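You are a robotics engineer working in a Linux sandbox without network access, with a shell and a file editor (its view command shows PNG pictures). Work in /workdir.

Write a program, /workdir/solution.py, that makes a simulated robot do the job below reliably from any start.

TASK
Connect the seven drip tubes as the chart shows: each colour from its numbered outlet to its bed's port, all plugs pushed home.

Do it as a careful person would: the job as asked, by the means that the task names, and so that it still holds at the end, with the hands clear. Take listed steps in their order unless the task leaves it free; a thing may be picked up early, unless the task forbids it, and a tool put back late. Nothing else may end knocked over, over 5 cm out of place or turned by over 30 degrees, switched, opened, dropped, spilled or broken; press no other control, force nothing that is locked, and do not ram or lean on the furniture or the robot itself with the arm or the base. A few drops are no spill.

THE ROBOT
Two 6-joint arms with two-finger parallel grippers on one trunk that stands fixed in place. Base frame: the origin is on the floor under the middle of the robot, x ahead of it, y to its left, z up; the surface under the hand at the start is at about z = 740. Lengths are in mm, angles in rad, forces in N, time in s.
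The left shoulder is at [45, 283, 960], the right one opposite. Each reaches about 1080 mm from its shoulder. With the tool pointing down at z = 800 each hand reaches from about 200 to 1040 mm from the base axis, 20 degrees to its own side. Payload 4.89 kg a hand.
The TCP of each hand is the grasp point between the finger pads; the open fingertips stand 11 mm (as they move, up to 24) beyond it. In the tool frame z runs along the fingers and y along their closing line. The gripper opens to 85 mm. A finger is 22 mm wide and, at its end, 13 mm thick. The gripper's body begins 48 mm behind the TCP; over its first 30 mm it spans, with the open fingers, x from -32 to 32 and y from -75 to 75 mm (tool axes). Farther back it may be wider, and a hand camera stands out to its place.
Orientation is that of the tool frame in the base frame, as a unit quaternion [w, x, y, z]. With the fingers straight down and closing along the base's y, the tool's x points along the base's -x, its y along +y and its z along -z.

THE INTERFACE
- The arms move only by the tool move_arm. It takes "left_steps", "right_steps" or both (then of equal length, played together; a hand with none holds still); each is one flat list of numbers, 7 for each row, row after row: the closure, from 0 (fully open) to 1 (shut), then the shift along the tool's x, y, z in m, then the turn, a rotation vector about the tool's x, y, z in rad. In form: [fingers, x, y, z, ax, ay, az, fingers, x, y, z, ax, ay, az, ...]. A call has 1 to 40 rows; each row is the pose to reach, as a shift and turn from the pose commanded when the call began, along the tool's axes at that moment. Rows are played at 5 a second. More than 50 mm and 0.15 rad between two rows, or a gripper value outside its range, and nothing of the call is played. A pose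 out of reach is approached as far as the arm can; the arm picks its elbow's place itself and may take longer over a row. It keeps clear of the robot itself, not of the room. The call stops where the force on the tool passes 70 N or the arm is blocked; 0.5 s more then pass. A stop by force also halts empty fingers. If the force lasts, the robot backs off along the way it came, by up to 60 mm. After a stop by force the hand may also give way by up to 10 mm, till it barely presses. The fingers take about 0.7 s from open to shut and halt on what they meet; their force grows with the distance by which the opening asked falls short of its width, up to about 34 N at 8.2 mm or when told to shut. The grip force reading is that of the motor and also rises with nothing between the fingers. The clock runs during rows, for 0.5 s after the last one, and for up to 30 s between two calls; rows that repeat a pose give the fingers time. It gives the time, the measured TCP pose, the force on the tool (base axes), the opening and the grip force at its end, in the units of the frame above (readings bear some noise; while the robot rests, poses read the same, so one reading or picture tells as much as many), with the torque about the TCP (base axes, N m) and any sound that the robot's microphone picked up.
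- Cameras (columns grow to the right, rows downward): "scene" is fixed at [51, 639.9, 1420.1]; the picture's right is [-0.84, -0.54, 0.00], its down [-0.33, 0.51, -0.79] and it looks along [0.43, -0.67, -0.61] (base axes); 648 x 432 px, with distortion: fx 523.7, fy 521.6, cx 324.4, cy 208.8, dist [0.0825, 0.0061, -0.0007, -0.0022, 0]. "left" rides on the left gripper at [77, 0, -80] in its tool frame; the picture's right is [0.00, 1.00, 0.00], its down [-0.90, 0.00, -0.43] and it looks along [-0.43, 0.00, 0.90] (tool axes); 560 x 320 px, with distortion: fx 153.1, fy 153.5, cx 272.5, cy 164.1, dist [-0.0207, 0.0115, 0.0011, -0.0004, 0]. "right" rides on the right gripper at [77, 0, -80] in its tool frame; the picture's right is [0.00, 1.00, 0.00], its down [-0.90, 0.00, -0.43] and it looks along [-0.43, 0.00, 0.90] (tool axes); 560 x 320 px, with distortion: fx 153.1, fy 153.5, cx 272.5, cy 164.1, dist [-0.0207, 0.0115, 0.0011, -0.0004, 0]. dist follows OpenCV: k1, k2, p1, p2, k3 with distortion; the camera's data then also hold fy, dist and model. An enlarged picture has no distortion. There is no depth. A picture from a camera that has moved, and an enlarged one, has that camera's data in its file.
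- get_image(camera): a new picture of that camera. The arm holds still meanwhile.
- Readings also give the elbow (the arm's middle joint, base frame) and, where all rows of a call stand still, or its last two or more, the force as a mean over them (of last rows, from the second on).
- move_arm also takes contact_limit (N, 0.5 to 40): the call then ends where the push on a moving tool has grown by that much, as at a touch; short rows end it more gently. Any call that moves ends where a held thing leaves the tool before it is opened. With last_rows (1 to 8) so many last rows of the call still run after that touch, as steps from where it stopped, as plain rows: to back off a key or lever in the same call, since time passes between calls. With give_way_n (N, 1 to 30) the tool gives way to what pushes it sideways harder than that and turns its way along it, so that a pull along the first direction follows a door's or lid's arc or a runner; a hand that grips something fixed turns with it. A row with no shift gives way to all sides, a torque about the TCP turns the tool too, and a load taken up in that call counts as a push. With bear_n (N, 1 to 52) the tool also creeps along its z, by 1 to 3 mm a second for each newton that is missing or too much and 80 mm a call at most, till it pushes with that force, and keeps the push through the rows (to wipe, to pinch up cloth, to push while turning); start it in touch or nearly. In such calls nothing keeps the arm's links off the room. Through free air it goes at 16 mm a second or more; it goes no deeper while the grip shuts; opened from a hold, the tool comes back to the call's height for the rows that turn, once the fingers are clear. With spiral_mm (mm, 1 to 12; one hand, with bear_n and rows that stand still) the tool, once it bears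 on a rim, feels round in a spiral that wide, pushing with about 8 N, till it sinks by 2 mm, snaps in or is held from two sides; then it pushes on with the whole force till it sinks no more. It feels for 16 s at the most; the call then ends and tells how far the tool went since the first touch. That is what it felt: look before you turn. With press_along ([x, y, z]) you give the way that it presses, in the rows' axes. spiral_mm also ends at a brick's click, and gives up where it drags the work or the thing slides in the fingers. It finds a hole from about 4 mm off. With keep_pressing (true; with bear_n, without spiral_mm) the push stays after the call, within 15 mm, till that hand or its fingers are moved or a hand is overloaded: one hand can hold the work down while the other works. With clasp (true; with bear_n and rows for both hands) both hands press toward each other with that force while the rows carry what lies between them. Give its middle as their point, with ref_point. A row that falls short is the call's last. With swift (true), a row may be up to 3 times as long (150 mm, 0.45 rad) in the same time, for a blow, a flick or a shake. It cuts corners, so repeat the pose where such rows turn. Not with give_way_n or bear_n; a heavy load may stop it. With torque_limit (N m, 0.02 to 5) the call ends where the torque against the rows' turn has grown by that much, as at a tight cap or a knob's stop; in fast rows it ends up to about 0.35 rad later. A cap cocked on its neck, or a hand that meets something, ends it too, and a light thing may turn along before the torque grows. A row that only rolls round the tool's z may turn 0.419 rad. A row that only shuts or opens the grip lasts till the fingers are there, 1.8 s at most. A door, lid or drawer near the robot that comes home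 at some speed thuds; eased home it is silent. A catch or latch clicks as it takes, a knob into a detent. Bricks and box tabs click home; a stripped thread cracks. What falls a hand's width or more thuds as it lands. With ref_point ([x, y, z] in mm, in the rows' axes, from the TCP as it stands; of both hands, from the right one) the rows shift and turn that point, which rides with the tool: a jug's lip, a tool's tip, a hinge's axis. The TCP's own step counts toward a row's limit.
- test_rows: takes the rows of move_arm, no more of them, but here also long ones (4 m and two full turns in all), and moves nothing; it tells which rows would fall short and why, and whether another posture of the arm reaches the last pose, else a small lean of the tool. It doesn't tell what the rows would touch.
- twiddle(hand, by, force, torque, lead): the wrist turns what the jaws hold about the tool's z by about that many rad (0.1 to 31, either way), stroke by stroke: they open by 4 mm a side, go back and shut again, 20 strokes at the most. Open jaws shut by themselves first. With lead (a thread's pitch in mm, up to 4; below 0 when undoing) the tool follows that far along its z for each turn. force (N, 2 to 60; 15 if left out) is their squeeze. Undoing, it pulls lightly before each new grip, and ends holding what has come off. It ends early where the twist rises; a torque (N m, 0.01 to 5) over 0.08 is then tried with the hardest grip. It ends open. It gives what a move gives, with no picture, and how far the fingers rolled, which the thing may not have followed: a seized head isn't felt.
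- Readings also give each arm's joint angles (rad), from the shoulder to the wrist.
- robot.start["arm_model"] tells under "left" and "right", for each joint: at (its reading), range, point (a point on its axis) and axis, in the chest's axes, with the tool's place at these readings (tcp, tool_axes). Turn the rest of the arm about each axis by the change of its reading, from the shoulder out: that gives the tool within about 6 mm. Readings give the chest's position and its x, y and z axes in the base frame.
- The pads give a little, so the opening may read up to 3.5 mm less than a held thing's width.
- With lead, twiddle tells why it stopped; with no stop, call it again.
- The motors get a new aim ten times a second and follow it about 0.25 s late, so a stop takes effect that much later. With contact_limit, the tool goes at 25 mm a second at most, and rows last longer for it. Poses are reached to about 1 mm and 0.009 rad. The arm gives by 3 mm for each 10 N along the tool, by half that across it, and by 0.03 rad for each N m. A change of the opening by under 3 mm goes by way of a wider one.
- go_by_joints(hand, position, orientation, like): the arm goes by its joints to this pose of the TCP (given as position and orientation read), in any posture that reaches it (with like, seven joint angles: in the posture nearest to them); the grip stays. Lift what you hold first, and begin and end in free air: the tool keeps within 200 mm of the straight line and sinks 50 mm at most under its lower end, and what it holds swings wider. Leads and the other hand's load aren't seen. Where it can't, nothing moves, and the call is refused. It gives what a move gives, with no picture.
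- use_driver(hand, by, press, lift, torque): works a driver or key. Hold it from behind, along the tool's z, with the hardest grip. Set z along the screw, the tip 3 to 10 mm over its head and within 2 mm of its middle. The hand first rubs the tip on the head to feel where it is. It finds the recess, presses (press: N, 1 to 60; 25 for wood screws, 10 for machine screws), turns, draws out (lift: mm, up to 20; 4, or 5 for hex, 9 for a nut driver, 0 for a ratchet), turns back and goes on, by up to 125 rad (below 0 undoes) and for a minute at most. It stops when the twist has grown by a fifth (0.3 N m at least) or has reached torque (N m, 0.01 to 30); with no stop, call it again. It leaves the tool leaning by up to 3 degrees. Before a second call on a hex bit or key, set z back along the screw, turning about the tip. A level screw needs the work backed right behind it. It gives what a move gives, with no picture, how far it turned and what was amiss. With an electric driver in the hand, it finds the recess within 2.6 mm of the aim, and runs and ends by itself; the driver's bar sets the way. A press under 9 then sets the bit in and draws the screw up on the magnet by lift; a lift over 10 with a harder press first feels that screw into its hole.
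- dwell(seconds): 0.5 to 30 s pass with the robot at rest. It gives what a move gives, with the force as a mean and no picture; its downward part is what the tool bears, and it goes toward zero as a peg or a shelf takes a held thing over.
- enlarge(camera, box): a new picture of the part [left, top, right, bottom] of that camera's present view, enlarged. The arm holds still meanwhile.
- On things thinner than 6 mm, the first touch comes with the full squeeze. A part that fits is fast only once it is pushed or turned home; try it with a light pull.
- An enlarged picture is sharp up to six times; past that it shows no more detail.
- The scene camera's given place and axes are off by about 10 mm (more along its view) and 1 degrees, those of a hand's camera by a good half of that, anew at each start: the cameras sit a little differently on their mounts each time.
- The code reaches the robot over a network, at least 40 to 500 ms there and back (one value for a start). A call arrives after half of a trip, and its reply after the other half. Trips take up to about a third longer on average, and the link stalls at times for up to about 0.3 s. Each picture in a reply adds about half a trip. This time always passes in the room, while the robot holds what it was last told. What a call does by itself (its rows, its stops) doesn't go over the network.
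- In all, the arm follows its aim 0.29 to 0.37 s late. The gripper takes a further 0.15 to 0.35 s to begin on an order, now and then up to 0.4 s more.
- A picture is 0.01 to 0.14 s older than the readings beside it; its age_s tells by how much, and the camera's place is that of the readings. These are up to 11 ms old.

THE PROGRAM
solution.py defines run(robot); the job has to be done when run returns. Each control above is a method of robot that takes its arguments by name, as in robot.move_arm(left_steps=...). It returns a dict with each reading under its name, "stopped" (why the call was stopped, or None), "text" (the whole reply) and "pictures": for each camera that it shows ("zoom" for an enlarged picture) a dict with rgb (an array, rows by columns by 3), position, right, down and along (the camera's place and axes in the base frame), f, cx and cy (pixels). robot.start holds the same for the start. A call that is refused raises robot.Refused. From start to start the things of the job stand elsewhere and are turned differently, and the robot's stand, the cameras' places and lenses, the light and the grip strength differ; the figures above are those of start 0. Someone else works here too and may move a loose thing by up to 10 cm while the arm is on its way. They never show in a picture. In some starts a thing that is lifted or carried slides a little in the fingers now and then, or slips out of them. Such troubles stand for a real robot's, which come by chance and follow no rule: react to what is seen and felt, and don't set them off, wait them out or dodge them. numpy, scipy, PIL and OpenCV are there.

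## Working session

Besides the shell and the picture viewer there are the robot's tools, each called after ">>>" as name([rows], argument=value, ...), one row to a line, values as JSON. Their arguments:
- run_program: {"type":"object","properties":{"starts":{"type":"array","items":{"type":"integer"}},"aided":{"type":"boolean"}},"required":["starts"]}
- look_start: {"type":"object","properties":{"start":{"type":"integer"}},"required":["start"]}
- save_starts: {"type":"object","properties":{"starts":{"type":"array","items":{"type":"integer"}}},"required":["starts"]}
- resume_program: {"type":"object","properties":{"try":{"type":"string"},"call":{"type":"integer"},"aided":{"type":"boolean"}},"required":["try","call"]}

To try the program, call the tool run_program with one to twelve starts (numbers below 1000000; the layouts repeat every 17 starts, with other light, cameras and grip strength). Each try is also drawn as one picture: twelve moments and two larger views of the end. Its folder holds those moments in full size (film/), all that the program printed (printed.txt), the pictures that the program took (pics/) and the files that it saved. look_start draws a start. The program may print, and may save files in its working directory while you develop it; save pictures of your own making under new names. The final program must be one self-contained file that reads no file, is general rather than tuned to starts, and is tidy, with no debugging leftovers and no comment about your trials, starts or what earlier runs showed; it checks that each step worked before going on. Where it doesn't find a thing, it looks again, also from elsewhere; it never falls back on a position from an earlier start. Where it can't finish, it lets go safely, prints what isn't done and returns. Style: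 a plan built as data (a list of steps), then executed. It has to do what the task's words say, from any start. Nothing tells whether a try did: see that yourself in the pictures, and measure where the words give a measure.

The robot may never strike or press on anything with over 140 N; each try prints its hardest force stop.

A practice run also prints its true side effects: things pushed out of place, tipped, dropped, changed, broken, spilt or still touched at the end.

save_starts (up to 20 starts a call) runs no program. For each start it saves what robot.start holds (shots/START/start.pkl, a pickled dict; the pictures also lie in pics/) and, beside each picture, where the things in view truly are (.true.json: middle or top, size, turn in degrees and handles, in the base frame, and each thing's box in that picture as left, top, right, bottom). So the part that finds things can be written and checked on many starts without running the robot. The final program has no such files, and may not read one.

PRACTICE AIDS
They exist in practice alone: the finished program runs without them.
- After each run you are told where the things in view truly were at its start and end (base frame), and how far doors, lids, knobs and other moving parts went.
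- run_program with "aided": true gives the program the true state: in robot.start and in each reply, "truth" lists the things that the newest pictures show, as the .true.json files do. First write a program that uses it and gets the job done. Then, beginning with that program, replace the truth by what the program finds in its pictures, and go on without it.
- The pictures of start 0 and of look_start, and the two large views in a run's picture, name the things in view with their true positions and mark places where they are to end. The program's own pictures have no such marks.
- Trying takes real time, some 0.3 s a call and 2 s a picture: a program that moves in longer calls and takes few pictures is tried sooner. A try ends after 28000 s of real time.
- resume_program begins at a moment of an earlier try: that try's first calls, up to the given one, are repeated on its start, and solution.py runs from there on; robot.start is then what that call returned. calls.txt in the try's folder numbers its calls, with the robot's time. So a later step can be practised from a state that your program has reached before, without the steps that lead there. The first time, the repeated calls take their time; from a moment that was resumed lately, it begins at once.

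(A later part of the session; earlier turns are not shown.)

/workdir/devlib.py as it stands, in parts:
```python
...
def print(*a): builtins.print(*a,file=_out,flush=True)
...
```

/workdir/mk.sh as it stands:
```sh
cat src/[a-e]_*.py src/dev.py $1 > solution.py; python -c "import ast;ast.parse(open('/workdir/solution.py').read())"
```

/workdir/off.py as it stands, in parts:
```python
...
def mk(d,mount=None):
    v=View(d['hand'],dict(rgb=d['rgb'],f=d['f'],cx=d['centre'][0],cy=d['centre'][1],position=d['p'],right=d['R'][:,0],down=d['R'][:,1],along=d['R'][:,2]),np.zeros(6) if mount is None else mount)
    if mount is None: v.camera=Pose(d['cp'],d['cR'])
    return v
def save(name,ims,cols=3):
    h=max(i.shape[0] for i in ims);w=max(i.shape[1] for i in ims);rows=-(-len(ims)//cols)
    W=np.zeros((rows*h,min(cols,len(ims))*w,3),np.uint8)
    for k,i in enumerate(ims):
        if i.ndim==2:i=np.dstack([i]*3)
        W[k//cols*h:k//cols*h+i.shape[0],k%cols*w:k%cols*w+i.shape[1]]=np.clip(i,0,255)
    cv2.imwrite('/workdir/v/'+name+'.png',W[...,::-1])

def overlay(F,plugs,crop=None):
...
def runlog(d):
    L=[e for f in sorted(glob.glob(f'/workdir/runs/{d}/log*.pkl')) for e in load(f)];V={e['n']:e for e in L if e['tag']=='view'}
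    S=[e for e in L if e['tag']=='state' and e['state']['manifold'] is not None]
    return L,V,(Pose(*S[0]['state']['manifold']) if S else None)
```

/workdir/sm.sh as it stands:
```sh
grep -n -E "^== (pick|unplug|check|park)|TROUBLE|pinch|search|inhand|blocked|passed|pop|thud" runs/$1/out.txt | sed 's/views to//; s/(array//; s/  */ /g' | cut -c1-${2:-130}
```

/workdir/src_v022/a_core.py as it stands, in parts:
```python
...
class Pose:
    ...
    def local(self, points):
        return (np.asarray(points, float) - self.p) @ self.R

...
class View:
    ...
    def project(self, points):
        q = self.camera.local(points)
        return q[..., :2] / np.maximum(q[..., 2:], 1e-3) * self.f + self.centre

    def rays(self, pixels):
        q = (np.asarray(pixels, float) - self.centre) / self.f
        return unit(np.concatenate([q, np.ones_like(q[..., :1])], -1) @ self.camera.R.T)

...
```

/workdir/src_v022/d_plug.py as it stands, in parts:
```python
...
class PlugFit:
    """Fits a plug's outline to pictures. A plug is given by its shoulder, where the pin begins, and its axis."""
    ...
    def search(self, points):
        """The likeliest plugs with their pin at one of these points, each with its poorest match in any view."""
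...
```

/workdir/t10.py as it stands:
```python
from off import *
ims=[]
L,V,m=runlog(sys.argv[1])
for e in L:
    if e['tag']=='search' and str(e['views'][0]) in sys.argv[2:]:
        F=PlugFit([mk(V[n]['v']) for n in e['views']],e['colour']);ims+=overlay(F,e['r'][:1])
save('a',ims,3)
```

```bash
cd /workdir && sed -i "s/637:(2,/560:(2,/" faults.py && sh mk.sh faults.py
```

```text
(no output)
```

>>> run_program(starts=[3,16,8,13])

```text
start 3: the program ran to its end; ended at 493 s after 231 calls; force stops 0; side effects: none; picture: runs/023_start3/film.png
truly, at the start (base frame, mm): red drip tube middle [450.0, 127.0, 744.0]; red plug middle [530.0, 58.0, 747.0], turned -102.0 degrees; red plug middle [539.0, 105.0, 747.0], turned -101.0 degrees; blue drip tube middle [336.0, 32.0, 744.0]; blue plug middle [408.0, -43.0, 752.0], turned -122.0 degrees; blue plug middle [437.0, 13.0, 747.0], turned -116.0 degrees; yellow drip tube middle [388.0, 259.0, 744.0]; yellow plug middle [480.0, 216.0, 747.0], turned -101.0 degrees; yellow plug middle [490.0, 263.0, 747.0], turned -101.0 degrees; green drip tube middle [450.0, 250.0, 755.0]; green plug middle [401.0, 167.0, 752.0], turned -41.0 degrees; green plug middle [424.0, 158.0, 753.0], turned -7.0 degrees; orange drip tube middle [471.0, -193.0, 744.0]; orange plug middle [535.0, -114.0, 747.0], turned -53.0 degrees; orange plug middle [563.0, -152.0, 747.0], turned -52.0 degrees; purple drip tube middle [364.0, -245.0, 745.0]
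truly, at the end (base frame, mm): red drip tube middle [451.0, 129.0, 744.0]; red plug middle [530.0, 58.0, 747.0], turned -102.0 degrees; red plug middle [539.0, 105.0, 747.0], turned -103.0 degrees; blue drip tube middle [336.0, 33.0, 744.0]; blue plug middle [411.0, -38.0, 747.0], turned -120.0 degrees; blue plug middle [437.0, 12.0, 747.0], turned -116.0 degrees; yellow drip tube middle [388.0, 259.0, 744.0]; yellow plug middle [480.0, 216.0, 747.0], turned -102.0 degrees; yellow plug middle [490.0, 263.0, 747.0], turned -101.0 degrees; green drip tube middle [495.0, 64.0, 782.0]; green plug middle [584.0, -30.0, 790.0], turned -90.0 degrees; green plug middle [583.0, 155.0, 790.0], turned -89.0 degrees; orange drip tube middle [471.0, -194.0, 744.0]; orange plug middle [535.0, -114.0, 747.0], turned -53.0 degrees; orange plug middle [563.0, -152.0, 747.0], turned -52.0 degrees; purple drip tube middle [496.0, -204.0, 782.0]
take_plug: no white plug was seen dangling
pick_up_tube: limit reached
Not done: the red tube from outlet 1 to ROSES.
Not done: the blue tube from outlet 2 to FERNS.
Not done: the yellow tube from outlet 3 to HEDGE.
Not done: the orange tube from outlet 5 to LAWN.
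Not done: the white tube from outlet 7 to POTS.

start 16: the program ran to its end; ended at 520 s after 276 calls; force stops 0; side effects: none; picture: runs/023_start16/film.png
truly, at the start (base frame, mm): red drip tube middle [752.0, 159.0, 744.0]; red plug middle [852.0, 138.0, 747.0], turned -88.0 degrees; red plug middle [851.0, 186.0, 747.0], turned -88.0 degrees; blue drip tube middle [740.0, 61.0, 750.0]; blue plug middle [832.0, 27.0, 747.0], turned -104.0 degrees; blue plug middle [844.0, 73.0, 747.0], turned -104.0 degrees; yellow drip tube middle [584.0, 191.0, 744.0]; yellow plug middle [681.0, 224.0, 747.0], turned -58.0 degrees; yellow plug middle [655.0, 264.0, 747.0], turned -58.0 degrees; green drip tube middle [671.0, 38.0, 744.0]; green plug middle [772.0, 56.0, 747.0], turned -66.0 degrees; green plug middle [752.0, 100.0, 747.0], turned -66.0 degrees; orange drip tube middle [704.0, -183.0, 744.0]; orange plug middle [805.0, -166.0, 747.0], turned -94.0 degrees; orange plug middle [801.0, -214.0, 747.0], turned -94.0 degrees; purple drip tube middle [768.0, -227.0, 745.0]
truly, at the end (base frame, mm): red drip tube middle [791.0, 164.0, 778.0]; red plug middle [883.0, 90.0, 790.0], turned -90.0 degrees; red plug middle [883.0, 235.0, 790.0], turned -89.0 degrees; blue drip tube middle [740.0, 61.0, 750.0]; blue plug middle [832.0, 27.0, 747.0], turned -104.0 degrees; blue plug middle [844.0, 73.0, 747.0], turned -104.0 degrees; yellow drip tube middle [584.0, 191.0, 744.0]; yellow plug middle [681.0, 224.0, 747.0], turned -58.0 degrees; yellow plug middle [655.0, 264.0, 747.0], turned -58.0 degrees; green drip tube middle [671.0, 38.0, 744.0]; green plug middle [772.0, 56.0, 747.0], turned -66.0 degrees; green plug middle [752.0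, 100.0, 747.0], turned -66.0 degrees; orange drip tube middle [704.0, -188.0, 744.0]; orange plug middle [803.0, -186.0, 747.0], turned -103.0 degrees; orange plug middle [800.0, -219.0, 747.0], turned -94.0 degrees; purple drip tube middle [797.0, -199.0, 778.0]
plug_in: the red plug lies badly in the fingers
plug_in: the purple plug lies badly in the fingers
pick_up_tube: limit reached
Not done: the blue tube from outlet 2 to FERNS.
Not done: the yellow tube from outlet 3 to HEDGE.
Not done: the green tube from outlet 4 to HERBS.
Not done: the orange tube from outlet 5 to LAWN.
Not done: the white tube from outlet 7 to POTS.

start 8: the program ran to its end; ended at 445 s after 225 calls; force stops 0; side effects: none; picture: runs/023_start8/film.png
truly, at the start (base frame, mm): red drip tube middle [416.0, 100.0, 744.0]; red plug middle [508.0, 57.0, 747.0], turned -102.0 degrees; red plug middle [518.0, 104.0, 747.0], turned -102.0 degrees; blue drip tube middle [412.0, -81.0, 747.0]; blue plug middle [513.0, -83.0, 748.0], turned -77.0 degrees; blue plug middle [502.0, -36.0, 747.0], turned -77.0 degrees; yellow drip tube middle [399.0, 252.0, 744.0]; yellow plug middle [488.0, 210.0, 747.0], turned -108.0 degrees; yellow plug middle [503.0, 255.0, 747.0], turned -108.0 degrees; green drip tube middle [298.0, -50.0, 744.0]; green plug middle [400.0, -61.0, 747.0], turned -83.0 degrees; green plug middle [393.0, -13.0, 747.0], turned -83.0 degrees; orange drip tube middle [409.0, -255.0, 744.0]; orange plug middle [502.0, -217.0, 747.0], turned -83.0 degrees; orange plug middle [512.0, -272.0, 747.0], turned -86.0 degrees; purple drip tube middle [370.0, -306.0, 748.0]
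truly, at the end (base frame, mm): red drip tube middle [292.0, 15.0, 745.0]; red plug middle [380.0, 62.0, 748.0], turned 105.0 degrees; red plug middle [390.0, 33.0, 748.0], turned 113.0 degrees; blue drip tube middle [452.0, 114.0, 785.0]; blue plug middle [533.0, 1.0, 790.0], turned -92.0 degrees; blue plug middle [533.0, 225.0, 790.0], turned -88.0 degrees; yellow drip tube middle [399.0, 252.0, 744.0]; yellow plug middle [488.0, 210.0, 747.0], turned -108.0 degrees; yellow plug middle [503.0, 255.0, 747.0], turned -108.0 degrees; green drip tube middle [298.0, -55.0, 744.0]; green plug middle [399.0, -90.0, 747.0], turned -95.0 degrees; green plug middle [393.0, -13.0, 747.0], turned -83.0 degrees; orange drip tube middle [409.0, -256.0, 744.0]; orange plug middle [502.0, -217.0, 747.0], turned -83.0 degrees; orange plug middle [512.0, -272.0, 747.0], turned -85.0 degrees; purple drip tube middle [444.0, -252.0, 789.0]
take_plug: no red plug was seen dangling
pick_up_tube: limit reached
Not done: the red tube from outlet 1 to ROSES.
Not done: the yellow tube from outlet 3 to HEDGE.
Not done: the green tube from outlet 4 to HERBS.
Not done: the orange tube from outlet 5 to LAWN.
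Not done: the white tube from outlet 7 to POTS.

start 13: the program ran to its end; ended at 369 s after 191 calls; force stops 0; side effects: none; picture: runs/023_start13/film.png
truly, at the start (base frame, mm): red drip tube middle [463.0, 47.0, 744.0]; red plug middle [561.0, 20.0, 747.0], turned -91.0 degrees; red plug middle [563.0, 68.0, 747.0], turned -92.0 degrees; blue drip tube middle [451.0, -45.0, 744.0]; blue plug middle [534.0, -104.0, 747.0], turned -112.0 degrees; blue plug middle [552.0, -59.0, 747.0], turned -112.0 degrees; yellow drip tube middle [271.0, 155.0, 744.0]; yellow plug middle [372.0, 170.0, 747.0], turned -68.0 degrees; yellow plug middle [354.0, 215.0, 747.0], turned -68.0 degrees; green drip tube middle [424.0, 145.0, 744.0]; green plug middle [508.0, 111.0, 747.0], turned -116.0 degrees; green plug middle [529.0, 154.0, 747.0], turned -116.0 degrees; orange drip tube middle [470.0, -321.0, 751.0]; orange plug middle [550.0, -259.0, 747.0], turned -65.0 degrees; orange plug middle [570.0, -302.0, 747.0], turned -65.0 degrees; purple drip tube middle [369.0, -298.0, 744.0]
truly, at the end (base frame, mm): red drip tube middle [491.0, 114.0, 776.0]; red plug middle [583.0, 40.0, 790.0], turned -90.0 degrees; red plug middle [583.0, 185.0, 790.0], turned -88.0 degrees; blue drip tube middle [503.0, 113.0, 785.0]; blue plug middle [583.0, 0.0, 790.0], turned -92.0 degrees; blue plug middle [583.0, 225.0, 790.0], turned -89.0 degrees; yellow drip tube middle [271.0, 155.0, 744.0]; yellow plug middle [372.0, 170.0, 747.0], turned -68.0 degrees; yellow plug middle [354.0, 215.0, 747.0], turned -68.0 degrees; green drip tube middle [424.0, 145.0, 744.0]; green plug middle [508.0, 111.0, 747.0], turned -116.0 degrees; green plug middle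 [529.0, 154.0, 747.0], turned -116.0 degrees; orange drip tube middle [470.0, -321.0, 751.0]; orange plug middle [550.0, -259.0, 747.0], turned -65.0 degrees; orange plug middle [570.0, -302.0, 747.0], turned -65.0 degrees; purple drip tube middle [369.0, -298.0, 744.0]
plug_in: the blue plug lies badly in the fingers
pick_up_tube: limit reached
Not done: the yellow tube from outlet 3 to HEDGE.
Not done: the green tube from outlet 4 to HERBS.
Not done: the orange tube from outlet 5 to LAWN.
Not done: the purple tube from outlet 6 to TREE.
Not done: the white tube from outlet 7 to POTS.
```

```bash
cd /workdir; for s in 3 16 8 13; do echo S$s; grep -E "^==|TROUBLE|FAULT|pinch|search|inhand|blocked|passed|pop|thud|snap" runs/023_start$s/out.txt | sed 's/views to//; s/  */ /g; s/err .* op / op /; s/cpu.*//' | cut -c1-90; done
```

```text
S3
== locate_manifold () None call 0 
== pick_up_tube () None call 27 
 pinch white [-155.8 -47.5] [0.6 0.8] 22
== take_plug () white call 40 
 search 24 [-174.4 20.8 244.3] [-52. -20. -83.] 0.3 next [0.24, 0.23]
 search 27 [-173.6 19.8 244.2] [-51. -21. -83.] 0.4 next [0.29]
== take_plug () white call 60 
 search 30 [-166.7 18.1 156. ] [ 55. 61. -57.] 0.23 next [0.23, 0.22]
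 search 33 [-163.3 24.1 148.1] [ 58. 34. -74.] 0.23 next [0.21, 0.2]
 search 36 [-151.9 40.9 169. ] [ 53. 41. -74.] 0.18 next [0.17, 0.14]
 search 39 [-166.8 0.6 153.8] [ 25. 68. -69.] 0.25 next [0.23, 0.23]
== put_down ('left',) white call 87 
!! TROUBLE no white plug was seen dangling
== recover () white call 92 
== pick_up_tube () white call 96 
 pinch purple [-237.3 -247.1] [1. 0.1] 45
== take_plug () purple call 109 
 search 47 [-194.5 18.4 183.2] [ 34. -16. -93.] 0.69 next []
== take_plug () purple call 123 
 search 50 [-185.7 25. 172.8] [ 43. 17. -89.] 0.64 next []
== plug_in ('bed',) purple call 137 
 inhand 53 [1.43 0. 0.43] 21.1 0.73
 #145 t=315.7 r [ -22.5 -268.4 15. ]  op 14.8 heard: snap
== plug_in ('outlet',) purple call 148 
 inhand 57 [-0.49 -0. 1.38] 20.3 0.73
 #156 t=334.5 l [-23.5 -77.6 15.7]  op 14.8 heard: snap
== pick_up_tube () purple call 159 
 pinch green [-154.9 285.5] [-0.2 -1. ] 64
== take_plug () green call 172 
 search 66 [-206.3 35.3 184.6] [ 35. 17. -92.] 0.68 next []
== take_plug () green call 186 
 search 69 [-190.3 31.8 170.6] [ 44. -15. -89.] 0.67 next [0.17]
== plug_in ('bed',) green call 200 
 inhand 72 [-1.36 0. -0.91] 20.6 0.75
 #208 t=455.3 l [-24. 187.4 13.2]  op 14.9 heard: snap
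== plug_in ('outlet',) green call 211 
 inhand 76 [2.83 0. 1.36] 21.3 0.74
 #219 t=474.2 r [-21.1 -3.5 16.2]  op 14.3 heard: snap
!! TROUBLE limit reached
== recover () green call 222 
== check_plugs () green call 226 
S16
== locate_manifold () None call 0 
== pick_up_tube () None call 27 
 pinch red [-158. 215.7] [1. 0.1] 22
== take_plug () red call 40 
 search 24 [-197.7 41.6 181.4] [ 36. 17. -92.] 0.66 next []
== take_plug () red call 54 
 search 27 [-189.9 31.9 171.9] [ 44. -14. -89.] 0.65 next [0.21]
== plug_in ('bed',) red call 68 
 inhand 30 [-1.06 0. -1.03] 21.9 0.76
 #76 t=140.0 l [-24.1 267.2 13.2]  op 14.8 heard: snap
** FAULT second
== plug_in ('outlet',) red call 82 
 inhand 34 [ -4.38 0. -16.48] 77.4 0.62
 inhand 36 [ 7.79 0. -27.85] 63.5 0.44
 #89 t=155.1 r [-97.9 111.1 79.7]  op 30.2 heard: thud
!! TROUBLE the red plug lies badly in the fingers
== recover () red call 89 
== unplug ('red',) red call 93 
 #100 t=174.7 l [-54.6 268.3 13.9]  op 14.7 heard: pop
== take_plug () red call 102 
 search 38 [-193.8 51.9 167.9] [ 49. 51. -71.] 0.63 next []
== plug_in ('bed',) red call 116 
 inhand 41 [-1.09 0. -1.24] 21.1 0.75
 #124 t=230.5 l [-24.2 267.3 13.2]  op 14.9 heard: snap
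== plug_in ('outlet',) red call 127 
 inhand 45 [-0.79 -0. -0.33] 19.7 0.68
 #135 t=247.5 r [-23.5 116.8 14.8]  op 15.5 heard: snap
== pick_up_tube () red call 138 
 pinch purple [-159. -223.6] [ 0.9 -0.4] 52
== take_plug () purple call 151 
 search 54 [-205.6 29.7 182.3] [ 21. -7. -97.] 0.54 next [0.16]
== take_plug () purple call 165 
 search 57 [-199.1 20.8 165.8] [ 48. 9. -88.] 0.67 next []
== plug_in ('bed',) purple call 179 
 inhand 60 [-0.44 0. 0.51] 19.3 0.71
 #187 t=360.6 r [ -23.3 -268.5 15. ]  op 15.5 heard: snap
** FAULT second2
== plug_in ('outlet',) purple call 193 
 inhand 64 [-1.56 -0. -8.66] 60.5 0.55
 inhand 66 [ 4.93 -0. -25.96] 58.1 0.49
 #200 t=375.5 l [-97.5 -72. 79.2]  op 30.5 heard: thud
!! TROUBLE the purple plug lies badly in the fingers
== recover () purple call 200 
== unplug ('purple',) purple call 204 
 #211 t=395.1 r [ -54.5 -267.3 13.7]  op 15.4 heard: pop
== take_plug () purple call 213 
 search 68 [-224.9 19.2 208.5] [ 22. -86. -45.] 0.15 next [0.13, 0.12]
 search 71 [-227. 26.2 212.2] [ 30. -76. -58.] 0.21 next [0.2, 0.2]
 search 74 [-181.2 46.5 193.2] [ 93. -1. -36.] 0.03 next [0.02, 0.02]
 search 77 [-187.3 13.7 170.5] [ 45. -55. -70.] 0.47 next [0.08]
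== plug_in ('bed',) purple call 245 
 inhand 80 [-1.05 0. -1.36] 20.3 0.71
 #253 t=483.3 r [ -24. -268.3 13.7]  op 15.4 heard: snap
== plug_in ('outlet',) purple call 256 
 inhand 84 [-0.4 0. -0.47] 20.2 0.75
 #264 t=500.7 l [-23.4 -77.8 14.2]  op 15.0 heard: snap
!! TROUBLE limit reached
== recover () purple call 267 
== check_plugs () purple call 271 
S8
MODE (2, 'tube', 'first', 'pop')
== locate_manifold () None call 0 
== pick_up_tube () None call 27 
 pinch red [-147.7 158.2] [ 1. -0.2] 22
== take_plug () red call 40 
** FAULT tube
 #44 t=76.9 l [-214.4 79.7 390.9]  op 25.7 heard: thud, thud
 search 24 [-219. 14.2 241.3] [ 10. -31. -94.] 0.0 next [0.0, 0.0]
 search 27 [-311.4 -26.6 133. ] [ -8. -12. -99.] 0.0 next [0.0, 0.0]
 search 30 [-316.5 -22.5 107.8] [ -8. -20. -98.] 0.0 next [0.0, 0.0]
 search 33 [-311.4 -26.6 68. ] [ -8. -12. -99.] 0.0 next [0.0, 0.0]
== put_down ('left',) red call 70 
!! TROUBLE no red plug was seen dangling
== recover () red call 75 
== pick_up_tube () red call 79 
 pinch blue [-130.5 -36.9] [1. 0.3] 39
== take_plug () blue call 92 
 search 41 [-200.9 70.7 171.3] [ 34. -11. -93.] 0.64 next []
== take_plug () blue call 106 
 search 44 [-183.6 74. 170.6] [ 45. 10. -89.] 0.68 next []
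** FAULT first
== plug_in ('bed',) blue call 123 
 inhand 47 [-3.32 0. -0.35] 10.3 0.72
 #131 t=260.7 l [-26.2 307.3 13.3]  op 14.6 heard: snap
== plug_in ('outlet',) blue call 134 
 inhand 51 [-0.33 -0. -2.59] 23.1 0.74
 #142 t=277.9 r [-23.3 77.3 12.2]  op 15.2 heard: snap
== pick_up_tube () blue call 145 
 pinch purple [-186.6 -253.2] [1. 0.3] 58
== take_plug () purple call 158 
 search 60 [-182.9 69.2 183.9] [ 38. -12. -92.] 0.69 next []
== take_plug () purple call 172 
 search 63 [-190.7 78.6 180.4] [ 46. 15. -88.] 0.64 next []
== plug_in ('bed',) purple call 186 
 inhand 66 [0.1 0. 0.1] 22.2 0.73
 #194 t=392.2 r [ -22.4 -268.6 15.3]  op 14.7 heard: snap
== plug_in ('outlet',) purple call 197 
 inhand 70 [ 0.04 -0. 0.45] 20.3 0.75
 #205 t=410.0 l [-22.9 -77.4 14.5]  op 14.5 heard: snap
** FAULT pop
!! TROUBLE limit reached
== recover () purple call 216 
== check_plugs () purple call 220 
S13
== locate_manifold () None call 0 
== pick_up_tube () None call 27 
 pinch red [-145.8 153.6] [1. 0.] 22
== take_plug () red call 40 
 search 24 [-196.4 88.7 179.1] [ 37. 16. -92.] 0.67 next []
== take_plug () red call 54 
 search 27 [-194.8 86.1 176. ] [ 42. -16. -89.] 0.62 next []
== plug_in ('bed',) red call 68 
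 inhand 30 [-7.53 -0. -1.17] 21.4 0.79
 #76 t=147.5 l [-30.5 267.4 11.8]  op 14.7 heard: snap
== plug_in ('outlet',) red call 79 
 inhand 34 [ 7.7 -0. -4.3] 24.2 0.77
 #92 t=173.6 r [-27.2 117.3 14. ]  op 14.5 heard: snap
== pick_up_tube () red call 95 
 pinch blue [-169.1 19. ] [ 0.9 -0.4] 42
== take_plug () blue call 108 
 search 44 [-188.7 65.7 180.9] [ 35. -16. -92.] 0.66 next []
== take_plug () blue call 122 
 search 47 [-196.6 71.7 171.9] [ 43. 16. -89.] 0.7 next [0.26]
== plug_in ('bed',) blue call 136 
 inhand 50 [10.24 0. -0.09] 22.8 0.6
 inhand 52 [10.48 0. 0.52] 21.4 0.65
 #144 t=284.5 l [-179. 179.2 209.8]  op 30.4 heard: thud
!! TROUBLE the blue plug lies badly in the fingers
== recover () blue call 144 
== take_plug () blue call 146 
 search 54 [-182.4 55.1 159.3] [ 58. -37. -72.] 0.45 next []
== plug_in ('bed',) blue call 160 
 inhand 57 [-2.86 0. 0.97] 24.9 0.74
 #168 t=332.1 l [-25.6 308. 14.5]  op 15.4 heard: snap
== plug_in ('outlet',) blue call 171 
 inhand 61 [-8.24 0. 2.79] 19.3 0.72
 #179 t=350.5 r [-31.5 77.1 16.5]  op 14.8 heard: snap
!! TROUBLE limit reached
== recover () blue call 182 
== check_plugs () blue call 186 
```

```bash
cd /workdir && python t10.py 023_start3 24 27 30 33
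```

```text
(no output)
```

View /workdir/v/a.png

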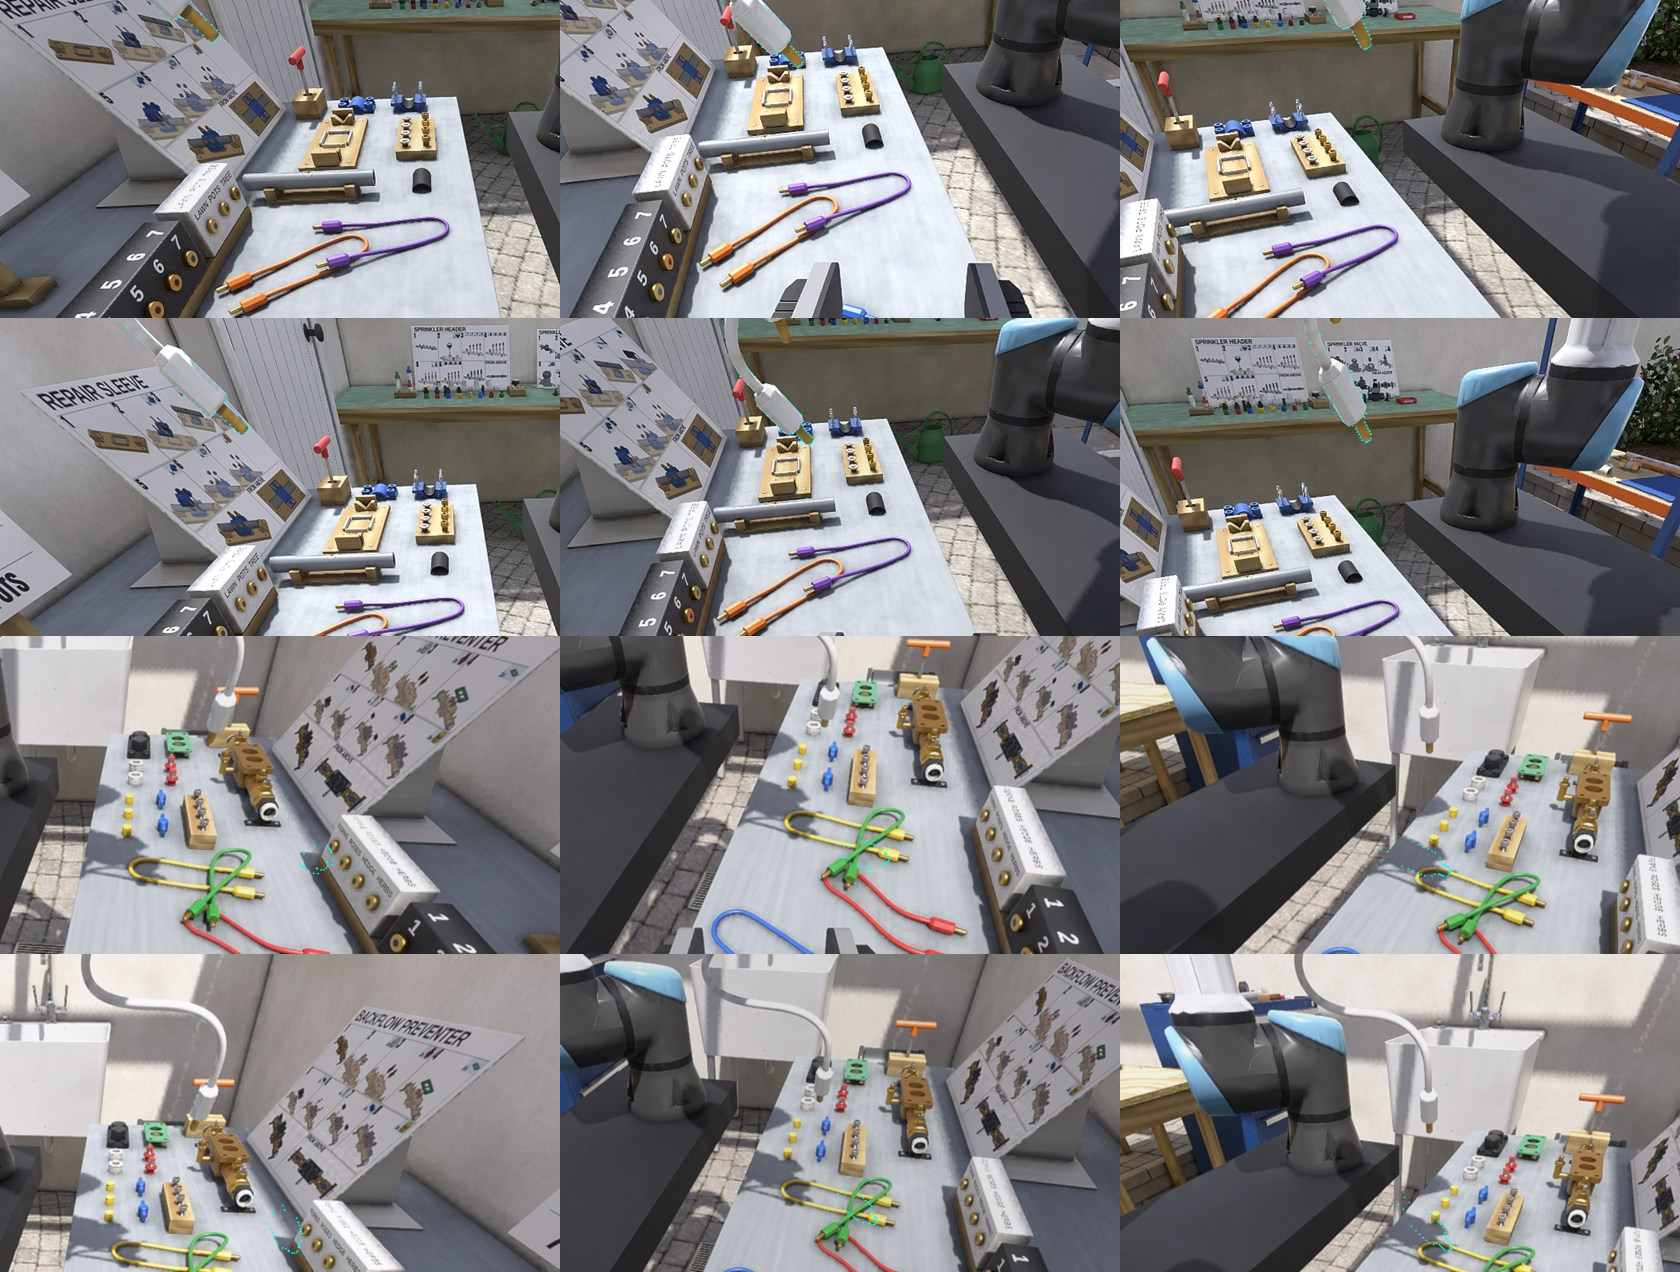

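```bash
cd /workdir && python - <<'E'
from off import *
L,V,m=runlog('023_start3')
vs=[mk(V[n]['v']) for n in (30,31,32)]
A=0;b=0
for v,u in zip(vs,[(216,96),(263,88),(310,110)]):
    d=v.rays(u);P=np.eye(3)-np.outer(d,d);A=A+P;b=b+P@v.camera.p
p=np.linalg.solve(A,b);print(m.local(p),[v.project(p) for v in vs],'middle',-m.p[1])
for n in (30,33,36,39):
    F=PlugFit([mk(V[k]['v']) for k in (n,n+1,n+2)],'white')
    R=F.search(p+np.mgrid[-126:121:3, -180:40:3, -125:66:3].reshape(3, -1).T)
    print([(np.round(m.local(s)),np.round(a,2),round(float(k),2)) for s,a,k in R[:2]])
L,V,m=runlog('023_start8')
ims=[e['v']['rgb'] for e in V.values() if e['step']=='check_plugs']
L,V,m=runlog('023_start16')
ims=ims[1:]+[V[34]['v']['rgb'],V[64]['v']['rgb']]
for e in L:
    if e['tag']=='search' and e['views'][0] in (68,71):
        ims+=overlay(PlugFit([mk(V[n]['v']) for n in e['views']],e['colour']),e['r'][:1])
save('a',ims,3)
E
grep -A12 "FAULT pop" runs/023_start8/out.txt | cut -c1-120
```

```text
[-213.63  143.32  184.62] [array([215.01,  99.14]), array([265.67,  85.69]), array([308.02, 109.47])] middle 29.433432536011743
[(array([-215.,  148.,  190.]), array([-0.08,  0.47, -0.88]), 0.43), (array([-215.,  148.,  190.]), array([-0.08,  0.47, -0.88]), 0.43)]
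[(array([-214.,  148.,  190.]), array([-0.08,  0.45, -0.89]), 0.44), (array([-214.,  147.,  190.]), array([-0.08,  0.44, -0.89]), 0.44)]
[(array([-214.,  147.,  190.]), array([-0.07,  0.45, -0.89]), 0.47), (array([-214.,  147.,  190.]), array([-0.07,  0.45, -0.89]), 0.46)]
[(array([-214.,  147.,  190.]), array([-0.07,  0.42, -0.9 ]), 0.41), (array([-214.,  147.,  190.]), array([-0.07,  0.42, -0.9 ]), 0.41)]
** FAULT pop
  #209 t=417.4 l [-166.9  406.6  314.7] err [ 3.1 -2.6  4.7] 0.4 F [0.2, -0.6, 0.4] op 24.2  
  #210 t=419.5 r [-171.7 -250.8  313.2] err [-1.7  0.   3.2] 0.5 F [-0.3, 0.1, 0.8] op 26.4  
  #211 t=421.6 r [ -21.8 -268.2   76. ] err [ 2.8 -0.3 -2.6] 0.5 F [0.0, -0.1, 0.8] op 26.4  
  #212 t=424.9 r [ -26.  -268.3   12.7] err [-1.4 -0.4 -0.9] 0.3 F [0.3, -0.4, 0.9] op 26.4  
  #213 t=426.6 r [ -26.1 -268.2   12.7] err [-0.1  0.1  0. ] 0.1 F [-0.5, 1.2, 0.3] op 14.4  
  #214 t=428.6 r [ -28.  -268.    12.6] err [ 3.6 -0.1 -1. ] 0.2 F [9.1, 0.6, 0.3] op 14.4  
  #215 t=430.5 r [ -27.9 -267.9   12.6] err [0.1 0.1 0. ] 0.2 F [0.3, 0.1, 1.1] op 26.5  
  #216 t=433.0 r [ -36.  -268.    84.5] err [-4.4 -0.1  0.9] 0.5 F [-0.1, -0.2, 0.6] op 26.5  
!! TROUBLE limit reached
== recover () purple call 216 cpu 62
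  #217 t=434.1 r [ -36.  -268.1   84.4] err [ 0.  -0.1 -0.1] 0.0 F [-0.6, -0.1, 0.4] op 26.5  
  #218 t=435.9 r [-170.  -247.5  310.1] err [-0.   3.3  0.1] 0.5 F [-0.3, 0.2, -0.8] op 26.5  
```

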